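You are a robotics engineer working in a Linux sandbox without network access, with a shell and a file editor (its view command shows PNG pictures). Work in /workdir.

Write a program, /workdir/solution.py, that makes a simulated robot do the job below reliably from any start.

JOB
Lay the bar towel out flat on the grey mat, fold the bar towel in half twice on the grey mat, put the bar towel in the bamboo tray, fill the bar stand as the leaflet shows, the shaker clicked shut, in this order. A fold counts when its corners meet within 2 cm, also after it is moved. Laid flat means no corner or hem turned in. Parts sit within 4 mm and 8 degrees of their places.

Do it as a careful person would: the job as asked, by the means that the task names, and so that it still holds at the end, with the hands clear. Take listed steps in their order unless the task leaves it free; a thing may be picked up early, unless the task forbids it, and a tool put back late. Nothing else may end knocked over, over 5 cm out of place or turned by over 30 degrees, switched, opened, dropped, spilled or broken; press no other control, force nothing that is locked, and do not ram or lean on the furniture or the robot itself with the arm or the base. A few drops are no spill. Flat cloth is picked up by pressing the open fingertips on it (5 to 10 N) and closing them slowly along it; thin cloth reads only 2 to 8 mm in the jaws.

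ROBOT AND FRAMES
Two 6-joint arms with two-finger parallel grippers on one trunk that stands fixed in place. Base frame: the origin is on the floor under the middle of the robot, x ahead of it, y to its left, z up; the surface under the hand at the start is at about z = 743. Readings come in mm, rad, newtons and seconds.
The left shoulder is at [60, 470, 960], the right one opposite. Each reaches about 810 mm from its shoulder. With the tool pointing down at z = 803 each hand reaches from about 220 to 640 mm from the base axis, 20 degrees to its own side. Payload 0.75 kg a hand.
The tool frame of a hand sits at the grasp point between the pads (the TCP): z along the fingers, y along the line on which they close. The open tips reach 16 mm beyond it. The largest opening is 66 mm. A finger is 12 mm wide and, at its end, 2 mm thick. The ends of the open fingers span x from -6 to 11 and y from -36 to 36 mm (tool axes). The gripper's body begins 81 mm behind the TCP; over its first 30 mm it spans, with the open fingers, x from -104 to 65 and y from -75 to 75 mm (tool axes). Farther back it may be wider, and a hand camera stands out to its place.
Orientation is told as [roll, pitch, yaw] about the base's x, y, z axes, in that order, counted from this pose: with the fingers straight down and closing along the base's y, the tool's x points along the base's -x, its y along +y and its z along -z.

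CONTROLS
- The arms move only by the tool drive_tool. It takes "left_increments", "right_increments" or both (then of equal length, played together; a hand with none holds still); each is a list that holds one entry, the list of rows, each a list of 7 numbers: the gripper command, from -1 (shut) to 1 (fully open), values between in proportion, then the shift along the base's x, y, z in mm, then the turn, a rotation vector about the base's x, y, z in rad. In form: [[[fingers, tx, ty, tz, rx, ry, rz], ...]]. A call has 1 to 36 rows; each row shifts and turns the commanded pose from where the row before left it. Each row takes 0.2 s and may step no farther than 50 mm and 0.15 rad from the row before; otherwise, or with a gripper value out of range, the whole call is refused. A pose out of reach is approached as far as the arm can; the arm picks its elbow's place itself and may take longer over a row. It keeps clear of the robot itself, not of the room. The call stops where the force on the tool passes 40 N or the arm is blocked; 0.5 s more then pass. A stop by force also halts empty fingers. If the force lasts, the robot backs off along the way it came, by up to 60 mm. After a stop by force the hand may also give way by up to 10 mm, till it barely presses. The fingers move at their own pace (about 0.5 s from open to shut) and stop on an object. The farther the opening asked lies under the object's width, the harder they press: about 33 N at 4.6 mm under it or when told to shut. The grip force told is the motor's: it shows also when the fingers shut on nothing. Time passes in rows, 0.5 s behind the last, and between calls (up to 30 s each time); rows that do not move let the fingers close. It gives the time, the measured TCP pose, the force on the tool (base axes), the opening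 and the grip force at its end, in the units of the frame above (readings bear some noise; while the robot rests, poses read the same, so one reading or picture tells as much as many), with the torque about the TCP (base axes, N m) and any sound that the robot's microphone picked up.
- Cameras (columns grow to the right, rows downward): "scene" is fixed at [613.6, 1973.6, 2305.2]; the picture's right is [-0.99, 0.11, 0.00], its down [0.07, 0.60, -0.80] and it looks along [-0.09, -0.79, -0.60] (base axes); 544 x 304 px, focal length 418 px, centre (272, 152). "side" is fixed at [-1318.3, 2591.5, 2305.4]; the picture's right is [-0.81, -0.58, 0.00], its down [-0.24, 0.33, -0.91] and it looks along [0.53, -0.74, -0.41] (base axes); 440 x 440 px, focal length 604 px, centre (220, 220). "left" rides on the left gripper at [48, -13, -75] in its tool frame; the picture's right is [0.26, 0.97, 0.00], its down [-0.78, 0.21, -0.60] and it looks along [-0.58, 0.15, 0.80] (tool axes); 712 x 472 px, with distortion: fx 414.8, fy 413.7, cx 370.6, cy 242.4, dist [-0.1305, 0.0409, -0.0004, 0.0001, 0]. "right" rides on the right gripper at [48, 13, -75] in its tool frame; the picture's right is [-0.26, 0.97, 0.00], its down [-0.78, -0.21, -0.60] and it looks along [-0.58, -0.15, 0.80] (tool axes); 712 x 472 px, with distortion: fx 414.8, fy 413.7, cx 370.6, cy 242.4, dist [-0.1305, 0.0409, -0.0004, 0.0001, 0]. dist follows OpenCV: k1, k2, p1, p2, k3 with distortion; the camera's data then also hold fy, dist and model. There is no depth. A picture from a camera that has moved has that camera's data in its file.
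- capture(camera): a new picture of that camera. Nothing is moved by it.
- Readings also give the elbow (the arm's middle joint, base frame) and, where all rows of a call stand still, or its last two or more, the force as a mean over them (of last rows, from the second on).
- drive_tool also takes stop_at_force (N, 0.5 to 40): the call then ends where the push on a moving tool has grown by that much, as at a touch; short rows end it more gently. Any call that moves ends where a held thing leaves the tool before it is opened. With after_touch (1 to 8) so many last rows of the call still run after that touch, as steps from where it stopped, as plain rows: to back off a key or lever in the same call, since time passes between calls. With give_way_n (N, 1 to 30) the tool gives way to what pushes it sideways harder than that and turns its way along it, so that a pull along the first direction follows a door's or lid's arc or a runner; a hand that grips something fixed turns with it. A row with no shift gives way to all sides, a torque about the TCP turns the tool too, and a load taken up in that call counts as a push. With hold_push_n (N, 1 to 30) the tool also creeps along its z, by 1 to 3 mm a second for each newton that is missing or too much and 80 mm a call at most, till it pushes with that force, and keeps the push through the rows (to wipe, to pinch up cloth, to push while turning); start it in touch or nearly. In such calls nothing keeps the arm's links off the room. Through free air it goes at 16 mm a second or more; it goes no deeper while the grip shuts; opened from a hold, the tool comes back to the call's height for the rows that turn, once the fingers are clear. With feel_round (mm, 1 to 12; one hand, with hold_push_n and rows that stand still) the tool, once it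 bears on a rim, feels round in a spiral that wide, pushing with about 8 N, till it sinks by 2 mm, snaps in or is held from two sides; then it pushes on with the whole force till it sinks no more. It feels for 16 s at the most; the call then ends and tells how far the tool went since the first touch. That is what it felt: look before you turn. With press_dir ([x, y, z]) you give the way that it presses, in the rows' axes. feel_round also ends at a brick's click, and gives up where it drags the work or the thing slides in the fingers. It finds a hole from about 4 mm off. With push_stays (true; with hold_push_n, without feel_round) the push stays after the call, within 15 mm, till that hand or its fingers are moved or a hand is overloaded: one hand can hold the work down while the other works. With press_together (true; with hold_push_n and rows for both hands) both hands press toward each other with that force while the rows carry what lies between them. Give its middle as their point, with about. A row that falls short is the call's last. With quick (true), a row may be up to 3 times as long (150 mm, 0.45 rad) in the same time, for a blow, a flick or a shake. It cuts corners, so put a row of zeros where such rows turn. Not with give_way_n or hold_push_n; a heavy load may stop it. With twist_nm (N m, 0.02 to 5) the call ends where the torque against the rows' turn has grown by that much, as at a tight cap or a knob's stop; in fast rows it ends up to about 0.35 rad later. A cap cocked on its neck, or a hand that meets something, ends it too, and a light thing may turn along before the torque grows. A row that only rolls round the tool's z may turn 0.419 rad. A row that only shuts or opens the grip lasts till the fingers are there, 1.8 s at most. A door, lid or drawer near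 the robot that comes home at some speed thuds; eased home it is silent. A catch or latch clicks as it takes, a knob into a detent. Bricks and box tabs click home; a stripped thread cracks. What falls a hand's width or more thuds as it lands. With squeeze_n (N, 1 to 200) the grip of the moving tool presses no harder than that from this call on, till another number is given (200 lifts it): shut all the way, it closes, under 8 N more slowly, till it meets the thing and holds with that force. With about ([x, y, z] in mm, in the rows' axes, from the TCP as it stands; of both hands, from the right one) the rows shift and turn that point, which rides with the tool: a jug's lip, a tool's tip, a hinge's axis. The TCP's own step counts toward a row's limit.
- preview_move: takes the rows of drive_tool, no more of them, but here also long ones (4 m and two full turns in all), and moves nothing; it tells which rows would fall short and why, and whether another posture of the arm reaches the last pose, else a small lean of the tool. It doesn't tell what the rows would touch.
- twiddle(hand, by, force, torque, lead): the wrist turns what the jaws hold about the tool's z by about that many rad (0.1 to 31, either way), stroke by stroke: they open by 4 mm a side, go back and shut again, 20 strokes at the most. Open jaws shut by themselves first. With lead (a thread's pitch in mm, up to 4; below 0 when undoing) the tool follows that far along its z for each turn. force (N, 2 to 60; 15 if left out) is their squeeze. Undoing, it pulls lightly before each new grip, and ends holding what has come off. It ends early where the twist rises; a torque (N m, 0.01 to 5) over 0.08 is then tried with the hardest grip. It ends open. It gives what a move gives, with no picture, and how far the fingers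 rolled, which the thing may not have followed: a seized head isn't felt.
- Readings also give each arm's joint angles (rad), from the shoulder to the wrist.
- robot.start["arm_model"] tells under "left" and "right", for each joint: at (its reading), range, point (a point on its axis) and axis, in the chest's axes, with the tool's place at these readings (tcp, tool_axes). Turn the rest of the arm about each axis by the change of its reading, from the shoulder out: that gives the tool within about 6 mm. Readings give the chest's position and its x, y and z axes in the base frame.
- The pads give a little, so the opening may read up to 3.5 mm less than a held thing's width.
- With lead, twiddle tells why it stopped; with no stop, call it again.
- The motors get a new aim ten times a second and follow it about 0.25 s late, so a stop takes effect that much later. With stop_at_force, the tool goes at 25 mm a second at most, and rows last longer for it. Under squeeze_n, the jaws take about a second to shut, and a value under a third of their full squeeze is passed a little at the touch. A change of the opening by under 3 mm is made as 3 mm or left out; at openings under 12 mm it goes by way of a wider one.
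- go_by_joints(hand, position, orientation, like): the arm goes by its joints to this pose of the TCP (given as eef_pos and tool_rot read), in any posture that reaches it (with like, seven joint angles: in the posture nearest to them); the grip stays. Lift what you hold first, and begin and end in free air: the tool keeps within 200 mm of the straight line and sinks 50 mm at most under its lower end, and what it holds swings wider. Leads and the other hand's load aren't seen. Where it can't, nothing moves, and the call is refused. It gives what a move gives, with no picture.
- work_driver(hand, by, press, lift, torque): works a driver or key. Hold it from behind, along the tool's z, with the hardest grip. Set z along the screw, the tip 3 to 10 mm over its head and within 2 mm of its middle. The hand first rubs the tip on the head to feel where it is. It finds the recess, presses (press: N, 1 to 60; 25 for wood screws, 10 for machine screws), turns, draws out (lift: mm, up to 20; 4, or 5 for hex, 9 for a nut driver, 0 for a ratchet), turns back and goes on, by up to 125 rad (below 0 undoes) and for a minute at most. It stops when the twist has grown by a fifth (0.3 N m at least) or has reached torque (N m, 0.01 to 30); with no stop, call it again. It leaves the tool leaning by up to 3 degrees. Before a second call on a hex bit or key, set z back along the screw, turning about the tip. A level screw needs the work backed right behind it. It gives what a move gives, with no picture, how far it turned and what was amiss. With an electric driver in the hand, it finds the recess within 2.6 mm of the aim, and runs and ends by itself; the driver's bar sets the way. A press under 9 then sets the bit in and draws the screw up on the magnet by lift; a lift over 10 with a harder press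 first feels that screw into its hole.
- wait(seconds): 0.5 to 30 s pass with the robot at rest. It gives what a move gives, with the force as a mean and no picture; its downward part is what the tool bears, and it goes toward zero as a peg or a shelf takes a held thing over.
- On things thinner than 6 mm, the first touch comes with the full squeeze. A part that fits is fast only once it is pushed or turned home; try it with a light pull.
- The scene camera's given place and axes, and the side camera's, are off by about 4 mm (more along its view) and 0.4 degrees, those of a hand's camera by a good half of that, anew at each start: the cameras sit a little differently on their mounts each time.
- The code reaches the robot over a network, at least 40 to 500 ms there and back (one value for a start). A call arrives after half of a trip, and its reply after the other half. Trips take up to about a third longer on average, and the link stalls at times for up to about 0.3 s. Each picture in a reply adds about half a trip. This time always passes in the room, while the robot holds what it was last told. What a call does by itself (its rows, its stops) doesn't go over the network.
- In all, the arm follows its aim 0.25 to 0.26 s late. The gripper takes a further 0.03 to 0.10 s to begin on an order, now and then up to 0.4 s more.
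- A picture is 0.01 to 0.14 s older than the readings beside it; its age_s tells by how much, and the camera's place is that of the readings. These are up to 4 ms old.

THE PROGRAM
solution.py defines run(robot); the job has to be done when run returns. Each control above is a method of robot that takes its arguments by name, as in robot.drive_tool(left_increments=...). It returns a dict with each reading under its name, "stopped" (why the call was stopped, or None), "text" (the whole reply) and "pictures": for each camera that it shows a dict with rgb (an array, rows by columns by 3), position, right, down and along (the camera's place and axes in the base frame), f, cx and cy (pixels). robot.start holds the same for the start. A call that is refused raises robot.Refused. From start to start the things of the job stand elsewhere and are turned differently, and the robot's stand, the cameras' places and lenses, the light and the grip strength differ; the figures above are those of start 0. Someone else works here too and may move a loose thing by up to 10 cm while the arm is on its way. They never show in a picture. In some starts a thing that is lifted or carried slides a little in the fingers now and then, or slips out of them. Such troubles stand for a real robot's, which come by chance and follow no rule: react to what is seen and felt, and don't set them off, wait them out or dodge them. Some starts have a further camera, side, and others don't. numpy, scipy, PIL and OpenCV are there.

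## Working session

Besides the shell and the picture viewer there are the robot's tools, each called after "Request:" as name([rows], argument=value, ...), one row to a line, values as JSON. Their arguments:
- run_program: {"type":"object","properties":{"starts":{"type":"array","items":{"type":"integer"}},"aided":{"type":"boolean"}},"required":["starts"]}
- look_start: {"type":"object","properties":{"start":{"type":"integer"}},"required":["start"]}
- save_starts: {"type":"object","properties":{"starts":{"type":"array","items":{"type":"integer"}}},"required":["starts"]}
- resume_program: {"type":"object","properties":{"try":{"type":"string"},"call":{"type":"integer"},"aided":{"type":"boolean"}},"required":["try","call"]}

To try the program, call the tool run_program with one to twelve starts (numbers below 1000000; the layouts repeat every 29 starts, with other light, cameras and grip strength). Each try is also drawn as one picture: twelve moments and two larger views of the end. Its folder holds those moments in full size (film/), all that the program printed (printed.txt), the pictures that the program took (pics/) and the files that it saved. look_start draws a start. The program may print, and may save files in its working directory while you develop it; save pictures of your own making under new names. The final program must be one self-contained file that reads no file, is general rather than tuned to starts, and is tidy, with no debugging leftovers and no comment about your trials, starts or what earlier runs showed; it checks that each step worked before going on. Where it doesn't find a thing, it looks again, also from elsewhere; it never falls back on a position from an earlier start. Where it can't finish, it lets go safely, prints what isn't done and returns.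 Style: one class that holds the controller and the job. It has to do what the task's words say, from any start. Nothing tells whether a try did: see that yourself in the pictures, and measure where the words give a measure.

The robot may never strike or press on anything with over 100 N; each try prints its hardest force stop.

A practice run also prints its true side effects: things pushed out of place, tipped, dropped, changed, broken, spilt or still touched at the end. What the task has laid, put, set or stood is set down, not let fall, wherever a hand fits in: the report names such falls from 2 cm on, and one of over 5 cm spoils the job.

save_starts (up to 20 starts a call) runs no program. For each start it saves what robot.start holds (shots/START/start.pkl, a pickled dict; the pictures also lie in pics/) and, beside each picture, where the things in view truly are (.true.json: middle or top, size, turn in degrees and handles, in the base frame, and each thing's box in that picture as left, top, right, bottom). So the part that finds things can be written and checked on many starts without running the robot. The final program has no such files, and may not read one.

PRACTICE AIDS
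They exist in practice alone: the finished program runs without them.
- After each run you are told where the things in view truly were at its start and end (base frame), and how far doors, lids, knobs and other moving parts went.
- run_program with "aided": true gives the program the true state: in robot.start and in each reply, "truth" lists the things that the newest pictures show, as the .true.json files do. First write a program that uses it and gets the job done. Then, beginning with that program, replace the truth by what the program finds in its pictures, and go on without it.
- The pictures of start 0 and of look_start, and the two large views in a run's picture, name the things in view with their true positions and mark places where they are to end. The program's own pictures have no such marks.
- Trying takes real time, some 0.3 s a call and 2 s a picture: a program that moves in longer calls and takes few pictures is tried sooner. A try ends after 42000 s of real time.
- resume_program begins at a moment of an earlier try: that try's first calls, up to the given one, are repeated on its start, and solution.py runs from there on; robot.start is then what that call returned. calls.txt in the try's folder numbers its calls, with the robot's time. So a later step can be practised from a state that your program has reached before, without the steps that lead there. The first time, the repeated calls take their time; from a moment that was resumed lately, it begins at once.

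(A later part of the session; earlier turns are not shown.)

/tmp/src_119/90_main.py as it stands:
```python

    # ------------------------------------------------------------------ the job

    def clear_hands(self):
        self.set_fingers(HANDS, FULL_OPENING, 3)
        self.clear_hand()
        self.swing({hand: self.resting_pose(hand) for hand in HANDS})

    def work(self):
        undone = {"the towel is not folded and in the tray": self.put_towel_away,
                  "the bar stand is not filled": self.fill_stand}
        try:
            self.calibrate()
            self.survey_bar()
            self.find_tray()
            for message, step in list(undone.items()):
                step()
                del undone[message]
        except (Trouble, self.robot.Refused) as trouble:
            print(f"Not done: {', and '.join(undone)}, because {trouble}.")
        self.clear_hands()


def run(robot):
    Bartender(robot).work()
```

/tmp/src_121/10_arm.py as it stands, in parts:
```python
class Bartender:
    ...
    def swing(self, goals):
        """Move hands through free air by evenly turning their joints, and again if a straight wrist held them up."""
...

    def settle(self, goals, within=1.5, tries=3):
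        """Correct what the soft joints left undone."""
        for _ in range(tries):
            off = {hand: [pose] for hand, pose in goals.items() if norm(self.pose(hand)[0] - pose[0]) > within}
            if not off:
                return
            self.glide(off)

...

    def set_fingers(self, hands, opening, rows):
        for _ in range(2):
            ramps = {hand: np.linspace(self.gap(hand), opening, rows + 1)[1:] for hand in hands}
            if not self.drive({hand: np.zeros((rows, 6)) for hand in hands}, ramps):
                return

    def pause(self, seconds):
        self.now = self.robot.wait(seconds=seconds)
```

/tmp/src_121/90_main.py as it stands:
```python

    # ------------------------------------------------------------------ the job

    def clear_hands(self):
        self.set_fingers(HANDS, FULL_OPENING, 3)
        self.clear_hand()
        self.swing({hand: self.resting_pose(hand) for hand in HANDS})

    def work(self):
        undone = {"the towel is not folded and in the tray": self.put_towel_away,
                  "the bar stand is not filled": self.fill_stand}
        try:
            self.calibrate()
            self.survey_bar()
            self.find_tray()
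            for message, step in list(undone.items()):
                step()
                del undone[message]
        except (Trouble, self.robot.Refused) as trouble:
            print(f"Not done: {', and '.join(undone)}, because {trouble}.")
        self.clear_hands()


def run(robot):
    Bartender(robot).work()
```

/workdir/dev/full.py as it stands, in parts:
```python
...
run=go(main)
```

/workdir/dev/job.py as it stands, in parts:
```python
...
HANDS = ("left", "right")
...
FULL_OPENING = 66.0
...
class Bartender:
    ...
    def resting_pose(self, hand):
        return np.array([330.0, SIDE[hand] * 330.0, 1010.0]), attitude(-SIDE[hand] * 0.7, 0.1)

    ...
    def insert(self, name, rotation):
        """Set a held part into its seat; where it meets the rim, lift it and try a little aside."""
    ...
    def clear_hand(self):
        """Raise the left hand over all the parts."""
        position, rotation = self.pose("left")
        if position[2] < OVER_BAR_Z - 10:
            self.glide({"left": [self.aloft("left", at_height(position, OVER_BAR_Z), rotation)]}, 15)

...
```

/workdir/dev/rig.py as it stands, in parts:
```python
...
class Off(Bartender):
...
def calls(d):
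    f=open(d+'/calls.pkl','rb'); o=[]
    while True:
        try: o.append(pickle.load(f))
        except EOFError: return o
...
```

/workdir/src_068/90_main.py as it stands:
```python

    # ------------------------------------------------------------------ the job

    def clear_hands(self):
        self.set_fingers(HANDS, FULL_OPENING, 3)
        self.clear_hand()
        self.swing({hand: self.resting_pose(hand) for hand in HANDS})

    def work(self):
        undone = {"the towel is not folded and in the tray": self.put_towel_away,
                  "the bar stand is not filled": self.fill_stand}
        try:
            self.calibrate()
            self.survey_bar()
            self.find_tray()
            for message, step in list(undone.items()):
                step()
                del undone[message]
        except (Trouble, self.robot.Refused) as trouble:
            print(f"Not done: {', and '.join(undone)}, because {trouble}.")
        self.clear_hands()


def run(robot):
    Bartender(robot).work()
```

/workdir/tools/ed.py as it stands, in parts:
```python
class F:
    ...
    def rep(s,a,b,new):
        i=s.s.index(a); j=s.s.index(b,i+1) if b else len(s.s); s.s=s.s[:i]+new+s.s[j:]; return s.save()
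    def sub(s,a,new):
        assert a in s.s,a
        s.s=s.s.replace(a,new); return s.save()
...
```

```bash
cd /workdir && cat src/50_bar_vision.py; python3 - <<'E'
import sys; sys.path[:0]=['/workdir/dev']
from rig import *
for s in (232,233):
    b=Off(f'/workdir/runs/121_start{s}'); print(s,b.tr('cap'))
E
```

```text
    # ------------------------------------------------------------------ seeing the bar parts

    def fingers_in(self, view):
        """The pixels of a view that its own hand's fingers hide."""
        if view["gap"] > FULL_OPENING - 2:
            return self.finger_shadow[view["hand"]]
        shape, mask = hand_shape(view["gap"]), np.zeros(view["rgb"].shape[:2], np.uint8)
        for side in (1, -1):
            finger = shape[(shape[:, 2] > -56) & (side * shape[:, 1] > 0)]
            cv2.fillConvexPoly(mask, cv2.convexHull(project(view, placed(view["tool"], finger)).astype(np.int32)), 1)
        return grow(mask, 4)

    def see_edges(self, view):
        """Add to a view its colour gradients, and how clearly an edge runs through each pixel (as a double angle)."""
        if "slopes" not in view:
            image = cv2.GaussianBlur(np.log(view["rgb"].astype(np.float32) + 25), (0, 0), 1.0)
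            dx, dy = view["slopes"] = [cv2.Sobel(image, -1, *order) / 8 for order in ((1, 0), (0, 1))]
            tensor = np.dstack([(dx * dx - dy * dy).sum(2), 2 * (dx * dy).sum(2), (dx * dx + dy * dy).sum(2)])
            tensor = cv2.GaussianBlur(tensor, (0, 0), 0.8)
            gold = np.clip((-0.22 - magenta(view["rgb"])) / 0.12, 0, 1)
            dark = np.clip((0.55 - view["rgb"].max(2) / np.percentile(view["rgb"].max(2), 65)) / 0.15, 0, 1)
            clear = ~self.fingers_in(view)
            view["cues"] = (np.dstack([tensor[..., :2] / (tensor[..., 2:] + 0.0025), gold, dark, clear])
                            * clear[..., None]).astype(np.float32)
        return view

    @staticmethod
    def traced(view, points, tangents):
        """Pixels and normals of edge points."""
        pixels = project(view, points)
        return pixels, unit(project(view, points + 0.2 * tangents) - pixels)[:, ::-1] * [-1, 1]

    def likeness(self, views, name, profile, feet):
        """How well the views agree that a round shape stands at each place of a small patch."""
        middle = feet.mean(0)
        total, weight = 0.0, 0.7
        for view in views:
            if in_picture(view, project(view, middle + profile[-1, 0] / 2 * UP), -20):
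                points, tangents = silhouette(profile, view["eye"] - middle)
                angles = 2 * bearing(self.traced(view, points + middle, tangents)[1].T)
                core = np.linspace(0, profile[-1, 0] * UP, 8)
                pixels = project(view, feet[:, None] + np.r_[core, points]).astype(np.float32)
                inner, cues = np.split(cv2.remap(self.see_edges(view)["cues"], pixels, None, cv2.INTER_LINEAR), [8], 1)
                gold, dark = inner[..., 2].mean(1), inner[..., 3].mean(1)
                tone = {"bottle": dark - gold, "muddler": 0.5 - gold, "hole": 0.5 - gold}.get(name, gold)
                seen = cues[..., 4].mean(1)
                total += (cues[..., 0] * np.cos(angles) + cues[..., 1] * np.sin(angles)).mean(1) + 0.25 * tone * seen
                weight += seen
        return np.broadcast_to(total / weight, len(feet))

    def likeness_map(self, views, name, profile, grid):
        tiles = [np.split(band, band.shape[1] // 20, axis=1) for band in np.split(grid, len(grid) // 20)]
        return np.block([[self.likeness(views, name, profile, tile.reshape(-1, 3)).reshape(20, 20) for tile in band]
                         for band in tiles])

    def in_sight(self, eye, points, ignore):
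        """Whether points are hidden neither by the stand's top nor by a part."""
        crossing = eye + (points - eye) * (self.stand[2] - eye[2]) / (points[:, 2:] - eye[2])
        aside = (np.abs((crossing - self.stand[:3]) @ turn(self.stand[3] * UP))[:, :2] > STAND_HALF).any(1)
        seen = aside | (points[:, 2] > self.stand[2] - 6)
        for name, foot in self.parts.items():
            if name not in ignore:
                seen &= ~hidden_by(PROFILES[name], eye - foot, points - foot)
        return seen

    def fit_edges(self, views, model, values, freedom, ignore=(), enough=20):
        """Adjust the values of a model, which tells its edge points for a view, till they lie on the views' edges.

        Tells the values and the share of points that met an edge.
        """
        first = values = np.array(values, float)
        for reach in (7.0, 3.0, 1.5):
            found = []
            for view in views:
                points, tangents, place = model(view, values)
                spots = place(values, points)
                pixels, normals = self.traced(view, spots, place(values, points + tangents) - spots)
                keep = in_picture(view, pixels) & (sample(self.see_edges(view)["cues"][..., 4], pixels) > 0.9)
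                keep &= self.in_sight(view["eye"], spots, ignore)
                if keep.sum() < 8:
                    continue
                pixels, normals, scale = pixels[keep], normals[keep], view["f"] / norm(spots[keep] - view["eye"])
                steps = np.linspace(-1, 1, 61)
                probes = (pixels[:, None] + (reach * scale + 1)[:, None, None] * steps[:, None] * normals[:, None])
                dx, dy = (cv2.remap(slope, probes.astype(np.float32), None, cv2.INTER_CUBIC) for slope in view["slopes"])
                nx, ny = normals.T[..., None, None]
                strength = (norm(dx * nx + dy * ny) - norm(dy * nx - dx * ny)) * (1 - 0.4 * steps ** 2)
                hits = probes[np.arange(len(probes)), strength.argmax(1)]
                found.append((view, points[keep], hits, normals, np.clip(strength.max(1) / 0.05, 0, 1), 0.5 + 0.4 * scale))
            if not found:
                return first, 0.0

            def misses(values):
                return np.concatenate([((project(view, place(values, points)) - hits) * normals).sum(1) / blur
                                       for view, points, hits, normals, _, blur in found])

            trust = np.concatenate([entry[4] for entry in found])
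            values = least_squares(lambda v: np.r_[trust * soften(misses(v), reach / 2), (v - first) / freedom], values).x
        return values, (trust * (np.abs(misses(values)) < 1.3)).sum() / max(len(trust), enough)

    def fit_part(self, views, name, foot, rise=0.05):
        """The exact place of an upright part that stands near foot, and how well it fits there."""
        def model(view, foot):
            return *silhouette(PROFILES[name], view["eye"] - foot), np.add

        return self.fit_edges(views, model, foot, [20, 20, rise], [name])

    def side_view(self, place):
        """A picture of a place from the right hand, shifted so that it agrees with the left one about the stand."""
        station = self.mat + [40, -20, 190]
        self.swing({"right": self.aloft("right", station, attitude(bearing(place - station), 0.45))})
        view = self.look("right")
        stand, quality = self.fit_stand([view], self.stand)
        shift = place - stand[:3] - turn((stand - self.stand)[3] * UP) @ (place - self.stand[:3])
        self.say('side', shift, quality)  #DBG
        return dict(view, eye=view["eye"] + shift) if quality > GOOD_FIT else view

    def fit_held(self, name, views):
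        """See how a part has shifted and tipped in the fingers, and note its pose in the tool frame."""
        grip = GRIPS[name][0] * UP
        tool, pivots = self.pose("left"), np.array([[0, 1, 0], np.cross([0, 1, 0], self.held[1][:, 2])])

        def pose(values):
            rotation = turn(values[3:] @ pivots) @ self.held[1]
            return placed(self.held, grip) + values[:3] - rotation @ grip, rotation

        def model(view, values):
            foot, rotation = pose(values)
            eye = ((view["eye"] - tool[0]) @ tool[1] - foot) @ rotation
            return *silhouette(PROFILES[name], eye), lambda values, points: placed(tool, placed(pose(values), points))

        near, far = (self.fit_edges(views, model, np.zeros(5), freedom, [name])
                     for freedom in np.outer([1, 4], [1, 0.4, 0.7, 0.015, 0.006]))
        self.held = pose(far[0] if far[1] > near[1] + 0.06 else near[0])
        self.say('held', near[0] * [1, 1, 1, 57, 57], near[1], far[0] * [1, 1, 1, 57, 57], far[1], self.off(name, placed(tool, placed(self.held, PROFILES[name][-1, 0] / 2 * UP)) - PROFILES[name][-1, 0] / 2 * UP), 57 * (tool[1] @ self.held[1])[:2, 2], self.tr(name).get('tilt'))  #DBG

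    def fit_stand(self, views, stand):
        """The exact x, y, z and yaw of the stand's top, and how well it fits there."""
        pieces = [(ring(0, radius)[0] + [along, 0, 0], ring(0, radius)[1]) for along, radius in HOLES.values()]
        corners = np.array([[1, 1, 0], [1, -1, 0], [-1, -1, 0], [-1, 1, 0]]) * [*STAND_HALF, 0]
        pieces += [(np.linspace(a, b, 14)[1:-1], np.tile(unit(b - a), (12, 1))) for a, b in zip(corners, np.roll(corners, 1, 0))]

        def place(values, points):
            return points @ turn(-values[3] * UP) + values[:3]

        return self.fit_edges(views, lambda *_: (*map(np.concatenate, zip(*pieces)), place), stand, [20, 20, 1, 0.2],
                              enough=80)

    def search_stand(self, views, grid):
        """Find the stand by its holes and by the parts that are in them."""
        maps = [self.likeness_map(views, name, PROFILES[name], grid + (STAND_Z - TABLE_Z - GRIPS[name][1]) * UP)
                if name in self.seated else self.likeness_map(views, "hole", np.array([[STAND_Z - TABLE_Z, radius]]), grid)
                for name, (_, radius) in HOLES.items()]
        yaws = np.radians(np.arange(0, 360, 2))
        votes = np.array([sum(ndimage.shift(likeness, -along / 3 * compass(yaw)[:2], order=1)
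                              for likeness, (along, _) in zip(maps, HOLES.values())) for yaw in yaws])
        best = np.unravel_index(votes.argmax(), votes.shape)
        self.stand = np.r_[grid[best[1:]][:2], STAND_Z, yaws[best[0]]]
        for name in self.seated:
            self.parts[name] = self.seat(name)

    def search_bar(self, views):
        """Find the stand and the loose parts anywhere beside the mat. Tells the names of what was not found."""
        x, y = np.mgrid[150:810:3, 60:720:3]
        grid = np.dstack([x, y + self.mat[1], np.full(x.shape, TABLE_Z)])
        self.search_stand(views, grid)
        free = (np.abs((grid - self.stand[:3]) @ turn(self.stand[3] * UP))[..., :2] > STAND_HALF + 5).any(2)
        loose = [name for name in GRIPS if name not in self.seated]
        maps = {name: self.likeness_map(views, name, PROFILES[name], grid) for name in loose}
        while maps:
            name = max(maps, key=lambda name: (maps[name] * free).max())
            self.parts[name] = grid[np.unravel_index((maps.pop(name) * free).argmax(), free.shape)]
            free &= norm(grid - self.parts[name]) > PROFILES[name][:, 1].max() + 12
        quality = {}
        self.stand, quality["stand"] = self.fit_stand(views, self.stand)
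        for name in loose:
            fits = [self.fit_part(views, name, self.parts[name])]
            if name == loose[0] and fits[0][1] < GOOD_FIT + 0.15:
                fits.append(self.fit_part(views, name, self.seat(name), 3))
            self.parts[name], quality[name] = max(fits, key=lambda fit: fit[1])
        self.say('bar', {n: round(100 * q) for n, q in quality.items()})  #DBG
        return [name for name in quality if quality[name] < GOOD_FIT]

    def survey_bar(self):
        """Look at the bar things from several sides, and from more if need be. Tells the names of what is missing."""
        views = []
        self.swing({"right": self.resting_pose("right")})
        for stations in (((380, 360, 0.9), (380, 430, -0.6), (540, 380, 0.0), (450, 330, -1.3)),
                         ((560, 540, 0.4), (300, 560, 1.4), (290, 300, -1.8), (540, 200, -0.5))):
            views += [self.look_at("left", np.array([x, self.mat[1] + y, STAND_Z]), heading, 440) for x, y, heading in stations]
            missing = self.search_bar(views)
            if not missing:
                break
        return missing

    def see_label(self, views):
        """The heading of the bottle's label, a patch that is bluer than the glass below it."""
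        out = compass(np.radians(np.arange(360)))
        total, weight = np.zeros((2, 360)), 0.02
        for view in views:
            foot = self.fit_part([view], "bottle", self.parts["bottle"])[0]
            points = foot + 15.5 * out + np.r_[8:23:2, 30:45:2][:, None, None] * UP
            pixels = project(view, points)
            blue = sample(np.log((view["rgb"][..., 2] + 10.0) / (view["rgb"][..., 0] + 10.0)), pixels)
            seen = np.maximum((unit((view["eye"] - foot) * [1, 1, 0]) * out).sum(1) - 0.4, 0)
            seen *= sample(view["cues"][..., 4], pixels).min(0) * self.in_sight(view["eye"], points[8], ["bottle"])
            contrast = blue[8:].mean(0) - blue[:8].mean(0)
            total += seen * np.array([contrast, ndimage.gaussian_filter1d(contrast, 4, order=1, mode="wrap")])
            weight += seen
        contrast, slope = total / weight
        sides = np.roll(slope, LABEL_DEGREES // 2) - np.roll(slope, -(LABEL_DEGREES // 2))
        return np.radians((ndimage.uniform_filter1d(contrast, LABEL_DEGREES, mode="wrap") + 3 * sides).argmax())
232 {'name': 'gold shaker cap', 'centre': [566.0, 349.0, 887.0], 'size': [34.0, 34.0, 23.0], 'yaw': -27.0, 'tilt': 0, 'foot_top_z': [875.0, 898.0]}
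233 {'name': 'gold shaker cap', 'centre': [466.0, 322.0, 887.0], 'size': [34.0, 34.0, 23.0], 'yaw': -148.0, 'tilt': 0, 'foot_top_z': [875.0, 898.0]}
```

```bash
cd /workdir && cat src/20_calib.py
```

```text
    # ------------------------------------------------------------------ cameras and calibration

    def look(self, hand):
        """A picture from a hand's camera, with the camera's corrected place."""
        view = dict(self.robot.capture(camera=hand)["pictures"][hand])
        view.update(hand=hand, joints=self.joints(hand), gap=self.gap(hand))
        view["torque"] = self.weight_torque(hand, view["joints"])
        return self.place_view(view)

    def place_view(self, view, error=None):
        position, rotation = view["tool"] = self.true_pose(view["hand"], view["joints"], error, view["torque"])
        eye, axes = self.mount[view["hand"]]
        view.update(eye=position + rotation @ eye, axes=rotation @ axes)
        return view

    def viewing_pose(self, hand, target, rotation, distance, row=-0.15):
        """The pose in which a camera has the target before it; row shifts the target down the picture."""
        eye, axes = self.mount[hand]
        return target - rotation @ (eye + axes @ unit([0.0, row, 1.0]) * distance), rotation

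    @staticmethod
    def crests(strength, normals, where):
        """Sub-pixel places and normals of the pixels at which strength peaks across its normal."""
        rows, columns = np.nonzero(where)
        pixels, normal, middle = np.c_[columns, rows].astype(float), normals[where], strength[where]
        before, after = sample(strength, pixels - normal), sample(strength, pixels + normal)
        peak = (middle > before) & (middle >= after)
        pixels += normal * (0.5 * (before - after) / (before + after - 2 * middle - 1e-6))[:, None]
        return pixels[peak], normal[peak]

    def mat_marks(self, view):
        """Pixels and normals of the mat's border (normal toward the wood) and of its white cross."""
        image = cv2.GaussianBlur(view["rgb"].astype(np.float32), (0, 0), 1.2)
        light = image.mean(2)
        orange = image[..., 0] - image[..., 2]
        warmth = orange / (3 * light + 15)
        grey = ((warmth < 0.075) & (light > 90) & (image[..., 1] > 0.93 * light)).astype(np.float32)

        slope = np.dstack([cv2.Sobel(orange, -1, 1, 0), cv2.Sobel(orange, -1, 0, 1)]) / 8
        border, out = self.crests(norm(slope), unit(slope), norm(slope) > 5)
        keep = ((sample(grey, border - 4 * out) > 0.9) & (sample(grey, border - 9 * out) > 0.9)
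                & (sample(warmth, border + 4 * out) > 0.1) & (sample(light, border + 4 * out) > 65))
        border, out = border[keep], out[keep]

        xx, yy, xy = (cv2.Sobel(light, -1, *order) / 4 for order in ((2, 0), (0, 2), (1, 1)))
        ridge = np.hypot((xx - yy) / 2, xy) - (xx + yy) / 2
        cross, over = self.crests(ridge, compass(0.5 * np.arctan2(-2 * xy, yy - xx))[..., :2], (ridge > 1) & (grey > 0))
        keep = np.ones(len(cross), bool)
        for step in (7, 11):
            beside = np.array([cross - step * over, cross + step * over])
            shade = sample(light, beside)
            keep &= (sample(light, cross) > shade.max(0) + 5) & (np.ptp(shade, axis=0) < 10)
            keep &= sample(grey, beside).min(0) > 0.9
        pixels, normals = np.r_[border, cross[keep]], np.r_[out, over[keep]]
        inside = np.flatnonzero(in_picture(view, pixels, 7))[::5]
        return pixels[inside], normals[inside], inside < len(border)

    def mat_lines(self, view):
        """For each mark: its ray, the mat axis across its line, the line's offset, and its place on the table."""
        if "marks" not in view:
            view["marks"] = self.mat_marks(view)
        pixels, normals, is_border = view["marks"]
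        places = on_level(view, pixels, MAT_Z)
        along = unit(on_level(view, pixels + normals[:, ::-1] * [-1, 1], MAT_Z) - places)
        across = np.cross(UP, along) @ turn(self.mat_yaw * UP)
        axis = np.abs(across).argmax(1)
        facing = across[np.arange(len(axis)), axis]
        keep = (np.abs(facing) > 0.95) & (rays(view, pixels)[:, 2] < -0.2)
        offset = is_border * np.sign(facing) * MAT_HALF[axis]
        return lens_rays(view, pixels)[keep], axis[keep], offset[keep], places[keep]

    def find_mat(self, views):
        """A rough middle of the mat: the place that most marks agree on."""
        _, axis, offset, places = map(np.concatenate, zip(*map(self.mat_lines, views)))
        middle = []
        for i, span in enumerate(((300, 560), (-200, 200))):
            votes = (places[:, i] - offset)[axis == i]
            choices = np.arange(*span, 5.0)
            support = np.exp(-((votes - choices[:, None]) / 25) ** 2).sum(1)
            if support.max() < 30:
                return None
            middle.append(choices[support.argmax()])
        return at_height(middle, MAT_Z)

    def fit_mount(self, hand, views):
        """Find how a camera sits on its hand from the outline of the open fingers."""
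        bright = np.percentile([view["rgb"].max(2) for view in views], 70, axis=0).astype(np.float32)
        self.finger_shadow[hand] = grow(bright < 0.6 * np.percentile(bright, 80), 3)
        bright = cv2.GaussianBlur(bright, (0, 0), 1)
        half = views[0]["gap"] / 2
        edges = np.concatenate([(FINGER_EDGES + [0, half, 0]) * [1, side, 1] for side in (-1, 1)])
        cores = np.repeat([[3, -half, 8], [3, half, 8]], len(FINGER_EDGES), axis=0)
        points = np.linspace(edges[:, 0], edges[:, 1], 12, axis=1)
        eye, axes = self.mount[hand]

        def camera(change):
            return dict(views[0], eye=eye + 3.0 * change[:3], axes=turn(0.004 * change[3:]) @ axes)

        change = np.zeros(6)
        for width, scale in ((40, 10.0), (20, 3.0), (5, 1.0)):
            pixels = project(camera(change), points)
            out = unit(pixels[:, -1] - pixels[:, 0])[:, ::-1] * [-1, 1]
            out *= np.sign(((pixels[:, 0] - project(camera(change), cores)) * out).sum(1))[:, None]
            steps = np.arange(-width, width, 0.25)
            profile = sample(bright, pixels[:, :, None] + steps[:, None] * out[:, None, None])
            found = pixels + steps[(profile[..., 6:] - profile[..., :-6]).argmax(2) + 3][..., None] * out[:, None]
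            change = least_squares(lambda c: np.r_[soften(
                ((project(camera(c), points) - found) * out[:, None]).sum(2).ravel(), scale), c], change).x
        self.mount[hand] = camera(change)["eye"], camera(change)["axes"]

    def fit_arms(self, views):
        """Find the arms' errors and the mat's place from pictures of the mat. Tells the share of marks that fit."""
        size = len(ARM_ERROR)

        def adopt(values):
            self.error = {hand: values[i * size:(i + 1) * size] * ARM_ERROR for i, hand in enumerate(HANDS)}
            self.mat, self.mat_yaw = at_height(values[-3:-1] * 100, MAT_Z), values[-1] * 0.05
            for view in views:
                self.place_view(view)

        def misses(values):
            adopt(values)
            frame, result = turn(self.mat_yaw * UP), []
            for view, (ray, axis, offset) in zip(views, marks):
                eye, ray = (view["eye"] - self.mat) @ frame, ray @ view["axes"].T @ frame
                aside = offset - eye[axis]
                result.append(view["f"] * (ray[np.arange(len(axis)), axis] * eye[2] + ray[:, 2] * aside)
                              / np.hypot(aside, eye[2]))
            return np.concatenate(result)

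        values = np.r_[self.error["left"] / ARM_ERROR, self.error["right"] / ARM_ERROR, self.mat[:2] / 100,
                       self.mat_yaw / 0.05]
        for gate, scale in ((70, 15.0), (20, 3.0), (6, 1.5)):
            marks = []
            for view in views:
                ray, axis, offset, places = self.mat_lines(view)
                local = ((places - self.mat) @ turn(self.mat_yaw * UP))[:, :2]
                near = (np.abs(local[np.arange(len(axis)), axis] - offset) < gate) & (np.abs(local) < MAT_HALF + gate).all(1)
                marks.append((ray[near], axis[near], offset[near]))
            values = least_squares(lambda v: np.r_[0.15 * soften(misses(v), scale), v[:-3], v[-1]], values,
                                   max_nfev=12).x
        fits = np.abs(misses(values)) < 2
        return fits.sum() / max(len(fits), 50 * len(views))

    def resting_pose(self, hand):
        return np.array([330.0, SIDE[hand] * 330.0, 1010.0]), attitude(-SIDE[hand] * 0.7, 0.1)

    def calibrate(self):
        """Look at the mat from many sides to learn where the hands truly are."""
        for y, lean in ((170, -0.1), (260, 0.2), (130, -0.3)):
            self.swing({hand: (np.array([340.0, SIDE[hand] * y, 1010.0]), attitude(-SIDE[hand] * 0.9, lean))
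                        for hand in HANDS})
            self.mat = self.find_mat([self.look(hand) for hand in HANDS])
            if self.mat is not None:
                break
        else:
            raise Trouble("the grey mat is not to be seen")
        # Hand places from the mat's middle (ahead, outward, up), the view's heading beside it, and the lean.
        stations = ((-140, 250, 200, 0.0, 0.0), (-130, 430, 220, 0.0, 0.1), (0, 400, 200, 0.1, 0.0),
                    (110, 400, 220, 0.0, 0.0), (100, 270, 200, -0.2, 0.0), (0, 270, 290, 0.2, -0.2),
                    (20, 130, 200, -0.6, 0.0), (-40, 150, 190, 0.0, 0.5), (-120, 100, 260, 0.4, -0.1),
                    (-150, 20, 170, 0.3, 0.1), (-60, 50, 90, 0.0, 0.3), (-110, 150, 260, -0.2, 0.4))
        views = []
        for rise in (0, 30):
            for hand in HANDS:
                self.swing({OTHER[hand]: self.resting_pose(OTHER[hand])})
                for x, y, z, aside, lean in stations:
                    position = self.mat + [x, SIDE[hand] * y, z + rise]
                    heading = bearing(self.mat - position) + SIDE[hand] * aside
                    poses = [(position, attitude(heading, lean + more)) for more in (0, 0.2, 0.4)]
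                    poses = [pose for pose in poses if self.reach(hand, pose) is not None]
                    if poses:
                        self.swing({hand: poses[0]})
                        views.append(self.look(hand))
                self.fit_mount(hand, [view for view in views if view["hand"] == hand])
            if self.fit_arms(views) > 0.7:
                return
        raise Trouble("the arms could not be calibrated on the mat")
```

```bash
cd /workdir && python3 - <<'E'
import sys; sys.path.insert(0,'tools')
from ed import F
f=F('10_arm.py')
f.rep('    def settle(','    def set_fingers(','')
f.rep('\n    def pause(',None,'')
f=F('90_main.py')
f.rep('    def clear_hands(','    def work(','''    def clear_hands(self):
        """Open both hands and bring them to rest, well above everything."""
        self.set_fingers(HANDS, FULL_OPENING, 3)
        with suppress(Trouble):
            self.clear_hand()
            self.swing({hand: self.resting_pose(hand) for hand in HANDS})

''')
f.sub('''    def work(self):
''','''    def work(self):
        """Do the steps in their order. If one cannot be finished, stop there and tell what is left."""
''')
E
cat tools/build.py; python3 tools/build.py /tmp/sol.py; cat > tools/lint.py <<'E'
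import ast,sys,re,collections
s=open(sys.argv[1]).read(); t=ast.parse(s)
words=collections.Counter(re.findall(r'[A-Za-z_]\w*',s))
for n in ast.walk(t):
    if isinstance(n,ast.FunctionDef):
        if words[n.name]<2 and n.name not in('run','__init__'): print('unused def',n.name)
        st={x.id for x in ast.walk(n) if isinstance(x,ast.Name) and isinstance(x.ctx,ast.Store)}|{a.arg for a in n.args.args}
        ld={x.id for x in ast.walk(n) if isinstance(x,ast.Name) and isinstance(x.ctx,ast.Load)}
        u=st-ld-{'_','self'}
        if u: print('unused in',n.name,u)
        if n.end_lineno-n.lineno>32: print('long',n.name,n.end_lineno-n.lineno)
for n in t.body:
    if isinstance(n,ast.Assign):
        for x in ast.walk(n.targets[0]):
            if isinstance(x,ast.Name) and words[x.id]<2: print('unused const',x.id)
for a in set(re.findall(r'self\.(\w+) =',s)):
    if len(re.findall(r'self\.'+a+r'\b',s))<3: print('attr',a)
L=s.split('\n'); print(len(L),'lines; >120:',sum(len(l)>120 for l in L),'max',max(map(len,L)))
print('no doc:',[n.name for n in ast.walk(t) if isinstance(n,ast.FunctionDef) and not ast.get_docstring(n) and n.end_lineno-n.lineno>3])
E
python3 tools/lint.py /tmp/sol.py
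```

```text
import glob,sys,re
s=''.join(open(f).read() for f in sorted(glob.glob('/workdir/src/*.py')))
s=s.replace('        #INIT\n','')
open('/workdir/dev/job.py','w').write(s)
if len(sys.argv)>1:
    s=re.sub(r'(?m)^.*#DBG\n','',s)
    open(sys.argv[1],'w').write(s)
long fit_edges 33
attr dice
1939 lines; >120: 33 max 138
no doc: ['__init__', 'read_arm', 'read_mount', 'weight_torque', 'true_pose', 'set_fingers', 'place_view', 'check_hold', 'check_part', 'put_back', 'fill_stand', 'arm_angles', 'adopt', 'misses', 'merit', 'merit']
```

```bash
cd /workdir && for f in src/*.py; do awk -v f=$f 'length>120 && $0 !~ /#DBG/ {print f":"FNR":"$0}' $f; done
```

```text
src/00_head.py:82:GRIPS = {"tin": (94, 22), "dome": (46.5, 8), "cap": (16, 13.5), "jigger": (69, 22), "bottle": (81, 22), "muddler": (111, 22)}
src/10_arm.py:210:            count = int(max(max(norm(shift) / step, norm(spin) / max(0.13, step / 330)) for shift, spin in legs.values())) + 1
src/20_calib.py:139:                near = (np.abs(local[np.arange(len(axis)), axis] - offset) < gate) & (np.abs(local) < MAT_HALF + gate).all(1)
src/30_cloth_vision.py:84:        """How the towel lies, from two views from opposite sides: its rectangle, and how far each corner falls short."""
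src/30_cloth_vision.py:100:        points = towel["corner"] + (np.dstack(np.mgrid[-50:20, -92:23]) + [0, along[across > -50].max()]) @ towel["axes"].T[:2]
src/30_cloth_vision.py:153:        """The point on a straight side of the towel at some distance from a corner of its outline, from a close look."""
src/30_cloth_vision.py:169:                goals[hand] = self.mat + [-75, SIDE[hand] * (320 + back), 370 - back / 3], attitude(-SIDE[hand] * np.pi / 2)
src/30_cloth_vision.py:178:        view = self.see_towel(self.look_at("left", at_height(begin + [0, length / 2, 0], CLOTH_Z), -1.45, 220 + 0.6 * length))
src/30_cloth_vision.py:181:        strip = self.check_fold(self.measure_towel([view, view]), [TOWEL_HALF[0] - 2, length], [12, 45], self.margins[1])
src/30_cloth_vision.py:217:        return self.measure_towel([self.see_towel(self.look_at("right", self.tray[0], heading, 330)) for heading in (-1.5, 1.5)])
src/40_towel.py:28:                         for skew in np.linspace(-0.6, 0.6, 7) for lean in np.linspace(-0.5, 0.7, 25) for back in (0, 1))
src/40_towel.py:102:            return [edge_pose(edge + bite * way, way, attitude(bearing(side), lean), thickness, width) for width in openings]
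src/40_towel.py:152:                    self.glide({hand: [self.aloft(hand, at_height(position, min(position[2], TRAY_RIM_Z + 30)), rotation)]})
src/40_towel.py:174:        """Take the lying towel by a side that runs along one of its axes, at some distance from a corner (two signs)."""
src/40_towel.py:184:        """Pick the towel up by what looks most like a corner; after a vain try, by its far end. Tells if it is in reach.
src/40_towel.py:226:        """Let the towel hang from one hand, clear of the bar parts, and draw it over the mat till it lies stretched out."""
src/40_towel.py:251:            end = max(view["corners"], key=lambda c: c["point"][1] + 25 * c["score"], default={"point": held, "score": 0})
src/40_towel.py:259:                stripes = np.array([self.stripe_direction(view, end["point"] + part * line, 30) for part in (0.15, 0.45, 0.6)])
src/40_towel.py:265:        """Lay the towel down doubled along its diagonal, and free the right hand. Tells the upper flap's corner, if it shows."""
src/40_towel.py:278:            return corner["score"] + unit(hem) @ corner["long"] / 2 - abs(norm(hem) - 2 * TOWEL_HALF[1] + 25) / 50 - 2 * covered
src/40_towel.py:305:        stations = ((far, 305, 0, 0), (far - 10, 265, 0, 0), (55, 160, 1, 0.1), (-45, 77, 3, 0.2), (-108, 30, 4, 0.15), (-136, 8, 4, 0.1))
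src/40_towel.py:361:        middle = {hand: towel["middle"] + np.clip((corner["point"] - towel["middle"]) @ across - TOWEL_HALF[0], -7, 0) * across
src/40_towel.py:369:        stations = ((10, 0, 170), (165, -20, 150), (115, -20, 115), (30, -20, 72), (-30, -20, 42), (-70, -10, 20), (-100, 0, 6))
src/40_towel.py:370:        self.carry([{"left": self.facing("left", point + [0, left, 0]), "right": slanted(point + [0, right, 3], 0.65, np.pi / 2)}
src/40_towel.py:405:        self.carry([{"right": slanted(low + place, 0.8, spin)} for place, spin in (([81, 2, 24], 0.9), ([75, -3, 8], 0.7))], 15)
src/40_towel.py:410:        parts, openings = np.r_[0, 0, 0, np.linspace(0, 1, 7), [1] * 7], np.r_[8, 16, 24, [30] * 7, 24, 18, 12, 6, 0, 0, 0]
src/40_towel.py:413:            track.append(self.reach("right", slanted(tip, 0.8, 0.7 * (1 - part), STRIP_LEAN * part, 0, opening), track[-1]))
src/50_bar_vision.py:86:                dx, dy = (cv2.remap(slope, probes.astype(np.float32), None, cv2.INTER_CUBIC) for slope in view["slopes"])
src/50_bar_vision.py:90:                found.append((view, points[keep], hits, normals, np.clip(strength.max(1) / 0.05, 0, 1), 0.5 + 0.4 * scale))
src/50_bar_vision.py:99:            values = least_squares(lambda v: np.r_[trust * soften(misses(v), reach / 2), (v - first) / freedom], values).x
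src/50_bar_vision.py:142:        pieces += [(np.linspace(a, b, 14)[1:-1], np.tile(unit(b - a), (12, 1))) for a, b in zip(corners, np.roll(corners, 1, 0))]
src/50_bar_vision.py:153:                if name in self.seated else self.likeness_map(views, "hole", np.array([[STAND_Z - TABLE_Z, radius]]), grid)
src/50_bar_vision.py:191:            views += [self.look_at("left", np.array([x, self.mat[1] + y, STAND_Z]), heading, 440) for x, y, heading in stations]
```

```bash
cd /workdir && ls runs/121_start215/ | head -40; ls runs/121_start215/pics | head; ls runs/121_start215/pics | wc -l; ls runs/121_start215/v | wc -l; cat runs/121_start215/pics/$(ls runs/121_start215/pics | grep json | grep -v true | sed -n 8p); df -h /workdir | tail -1; du -sh runs
```

```text
calls.pkl
calls.txt
film
film.png
moves.txt
out.txt
pics
printed.txt
solution.py
state_153_W.pkl
state_165_laid.pkl
state_176_flat.pkl
state_186_f1.pkl
state_213_f2.pkl
state_229_tray.pkl
state_235_bar.pkl
state_257_heldtin.pkl
state_297_helddome.pkl
state_329_heldcap.pkl
state_372_heldjigger.pkl
state_419_heldbottle.pkl
state_455_heldmuddler.pkl
state_484_end.pkl
state_64_cal.pkl
v
000_left.json
000_left.png
000_right.json
000_right.png
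000_scene.json
000_scene.png
000_side.json
000_side.png
002_left.json
002_left.png
222
107
{"position": [231.4, 491.5, 1035.3], "right": [0.8534, 0.521, -0.0175], "down": [0.3985, -0.6304, 0.6661], "along": [0.3361, -0.5754, -0.7456], "f": 414.8, "cx": 370.6, "cy": 242.4, "fy": 413.7, "dist": [-0.1305, 0.0409, -0.0004, 0.0001, 0], "model": "radial", "age_s": 0.045}/dev/vda        252G   14G   68G  17% /
11G	runs
```

```bash
cd /workdir && cat > tools/replay.py <<'E'
# replay.py FILE RUN_startS.. : run a built solution against a recorded dev run; reports the first differing call
import os; os.environ['OMP_NUM_THREADS']='1'; os.environ['OPENBLAS_NUM_THREADS']='1'
import sys,pickle,glob,json,cv2,numpy as np,importlib.util
cv2.setNumThreads(1)
sp=importlib.util.spec_from_file_location('sol',sys.argv[1]); sol=importlib.util.module_from_spec(sp); sp.loader.exec_module(sol)
class Stop(BaseException): pass
def pic(f): return dict({k:np.array(v) if isinstance(v,list) else v for k,v in json.load(open(f[:-4]+'.json')).items()},rgb=cv2.imread(f)[...,::-1].copy())
class R:
    class Refused(Exception): pass
    def __init__(s,d):
        f=open(d+'/calls.pkl','rb'); s.C=[]
        while True:
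            try: s.C.append(pickle.load(f))
            except EOFError: break
        s.P=[p for p in sorted(glob.glob(d+'/pics/*.png'),key=lambda p:int(os.path.basename(p).split('_')[0])) if '/000_' not in p]
        s.start=dict(s.C.pop(0)[3],pictures={h:pic(f'{d}/pics/000_{h}.png') for h in('left','right')},text=''); s.worst=0; s.n=0
    def capture(s,camera):
        p=s.P.pop(0); s.n+=1
        if camera not in p: raise Stop(f'camera differs {p}')
        return {'pictures':{camera:pic(p)}}
    def drive_tool(s,**k):
        if not s.C: raise Stop('more calls than recorded')
        n,_,K,o=s.C.pop(0); s.n+=1
        if set(k)!=set(K) or n!=s.n or any(np.shape(k[a])!=np.shape(K[a]) for a in k): raise Stop(f'call {n} differs in form')
        e=max(np.abs(np.array(k[a],float)-K[a]).max() for a in k); s.worst=max(s.worst,e)
        if e>0.3: raise Stop(f'call {n} differs by {e:.2f}')
        return dict(o,text='')
for d in sys.argv[2:]:
    r=R('/workdir/runs/'+d)
    try: sol.run(r); print(d,'same to the end; left',len(r.C),'worst',round(r.worst,4))
    except Stop as e: print(d,e,'worst',round(r.worst,4))
E
time python3 tools/replay.py /tmp/sol.py 121_start215
```

```text
121_start215 call 188 differs in form worst 0
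real	0m16.899s
user	0m16.564s
sys	0m0.276s
```

```bash
cd /workdir && sed -n '/^18[4-9] /p;/^19[0-2] /p' runs/121_start215/moves.txt | cut -c1-260
```

```text
184 drive_tool {} t 338.6 real 33 ('l', 34, [303.9, 171.7, 769.6], [3.6, -2.7, -1.4], 2.7) ('r', 34, [298.9, -166.6, 765.4], [2.1, 0.7, 1.6], 2.0)  
185 drive_tool {} t 340.2 real 7 ('l', 2, [302.7, 172.0, 769.3], [-1.2, 2.4, -0.9], 19.7)  
186 drive_tool {} t 341.8 real 7 ('l', 5, [300.8, 171.8, 834.7], [-0.5, -0.1, -1.7], 65.6)  
188 drive_tool {} t 344.5 real 14 ('r', 10, [384.7, -149.9, 860.1], [-5.0, -1.4, 0.6], 2.0)  
189 drive_tool {} t 346.4 real 12 ('l', 7, [365.7, -55.5, 920.7], [-2.9, 5.0, 0.9], 47.6)  
190 drive_tool {} t 347.4 real 5 ('l', 2, [366.3, -56.3, 921.0], [-2.7, 3.5, 1.6], 47.6)  
191 drive_tool {} t 349.4 real 13 ('l', 7, [379.1, -94.8, 859.5], [-3.0, 4.7, 1.9], 47.6)  
192 drive_tool {} t 351.3 real 14 ('l', 5, [379.8, -96.3, 858.8], [-2.9, 4.0, 1.0], 1.7)  
```

```bash
cd /workdir && python3 - <<'E'
s=open('tools/replay.py').read()
s=s.replace("        s.start=dict(","        s.P=list(zip(sorted(int(f[:4]) for f in os.listdir(d+'/v')),s.P))\n        s.start=dict(")
s=s.replace("p=s.P.pop(0); s.n+=1\n        if camera not in p:","n,p=s.P.pop(0)\n        if camera not in p or s.C and n>s.C[0][0]:")
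s=s.replace("s.C.pop(0); s.n+=1","s.C.pop(0); s.P=[p for p in s.P if p[0]>n]").replace(" or n!=s.n","")
open('tools/replay.py','w').write(s)
E
time python3 tools/replay.py /tmp/sol.py 121_start215
```

```text
121_start215 same to the end; left 0 worst 0
real	0m38.897s
user	0m38.324s
sys	0m0.536s
```

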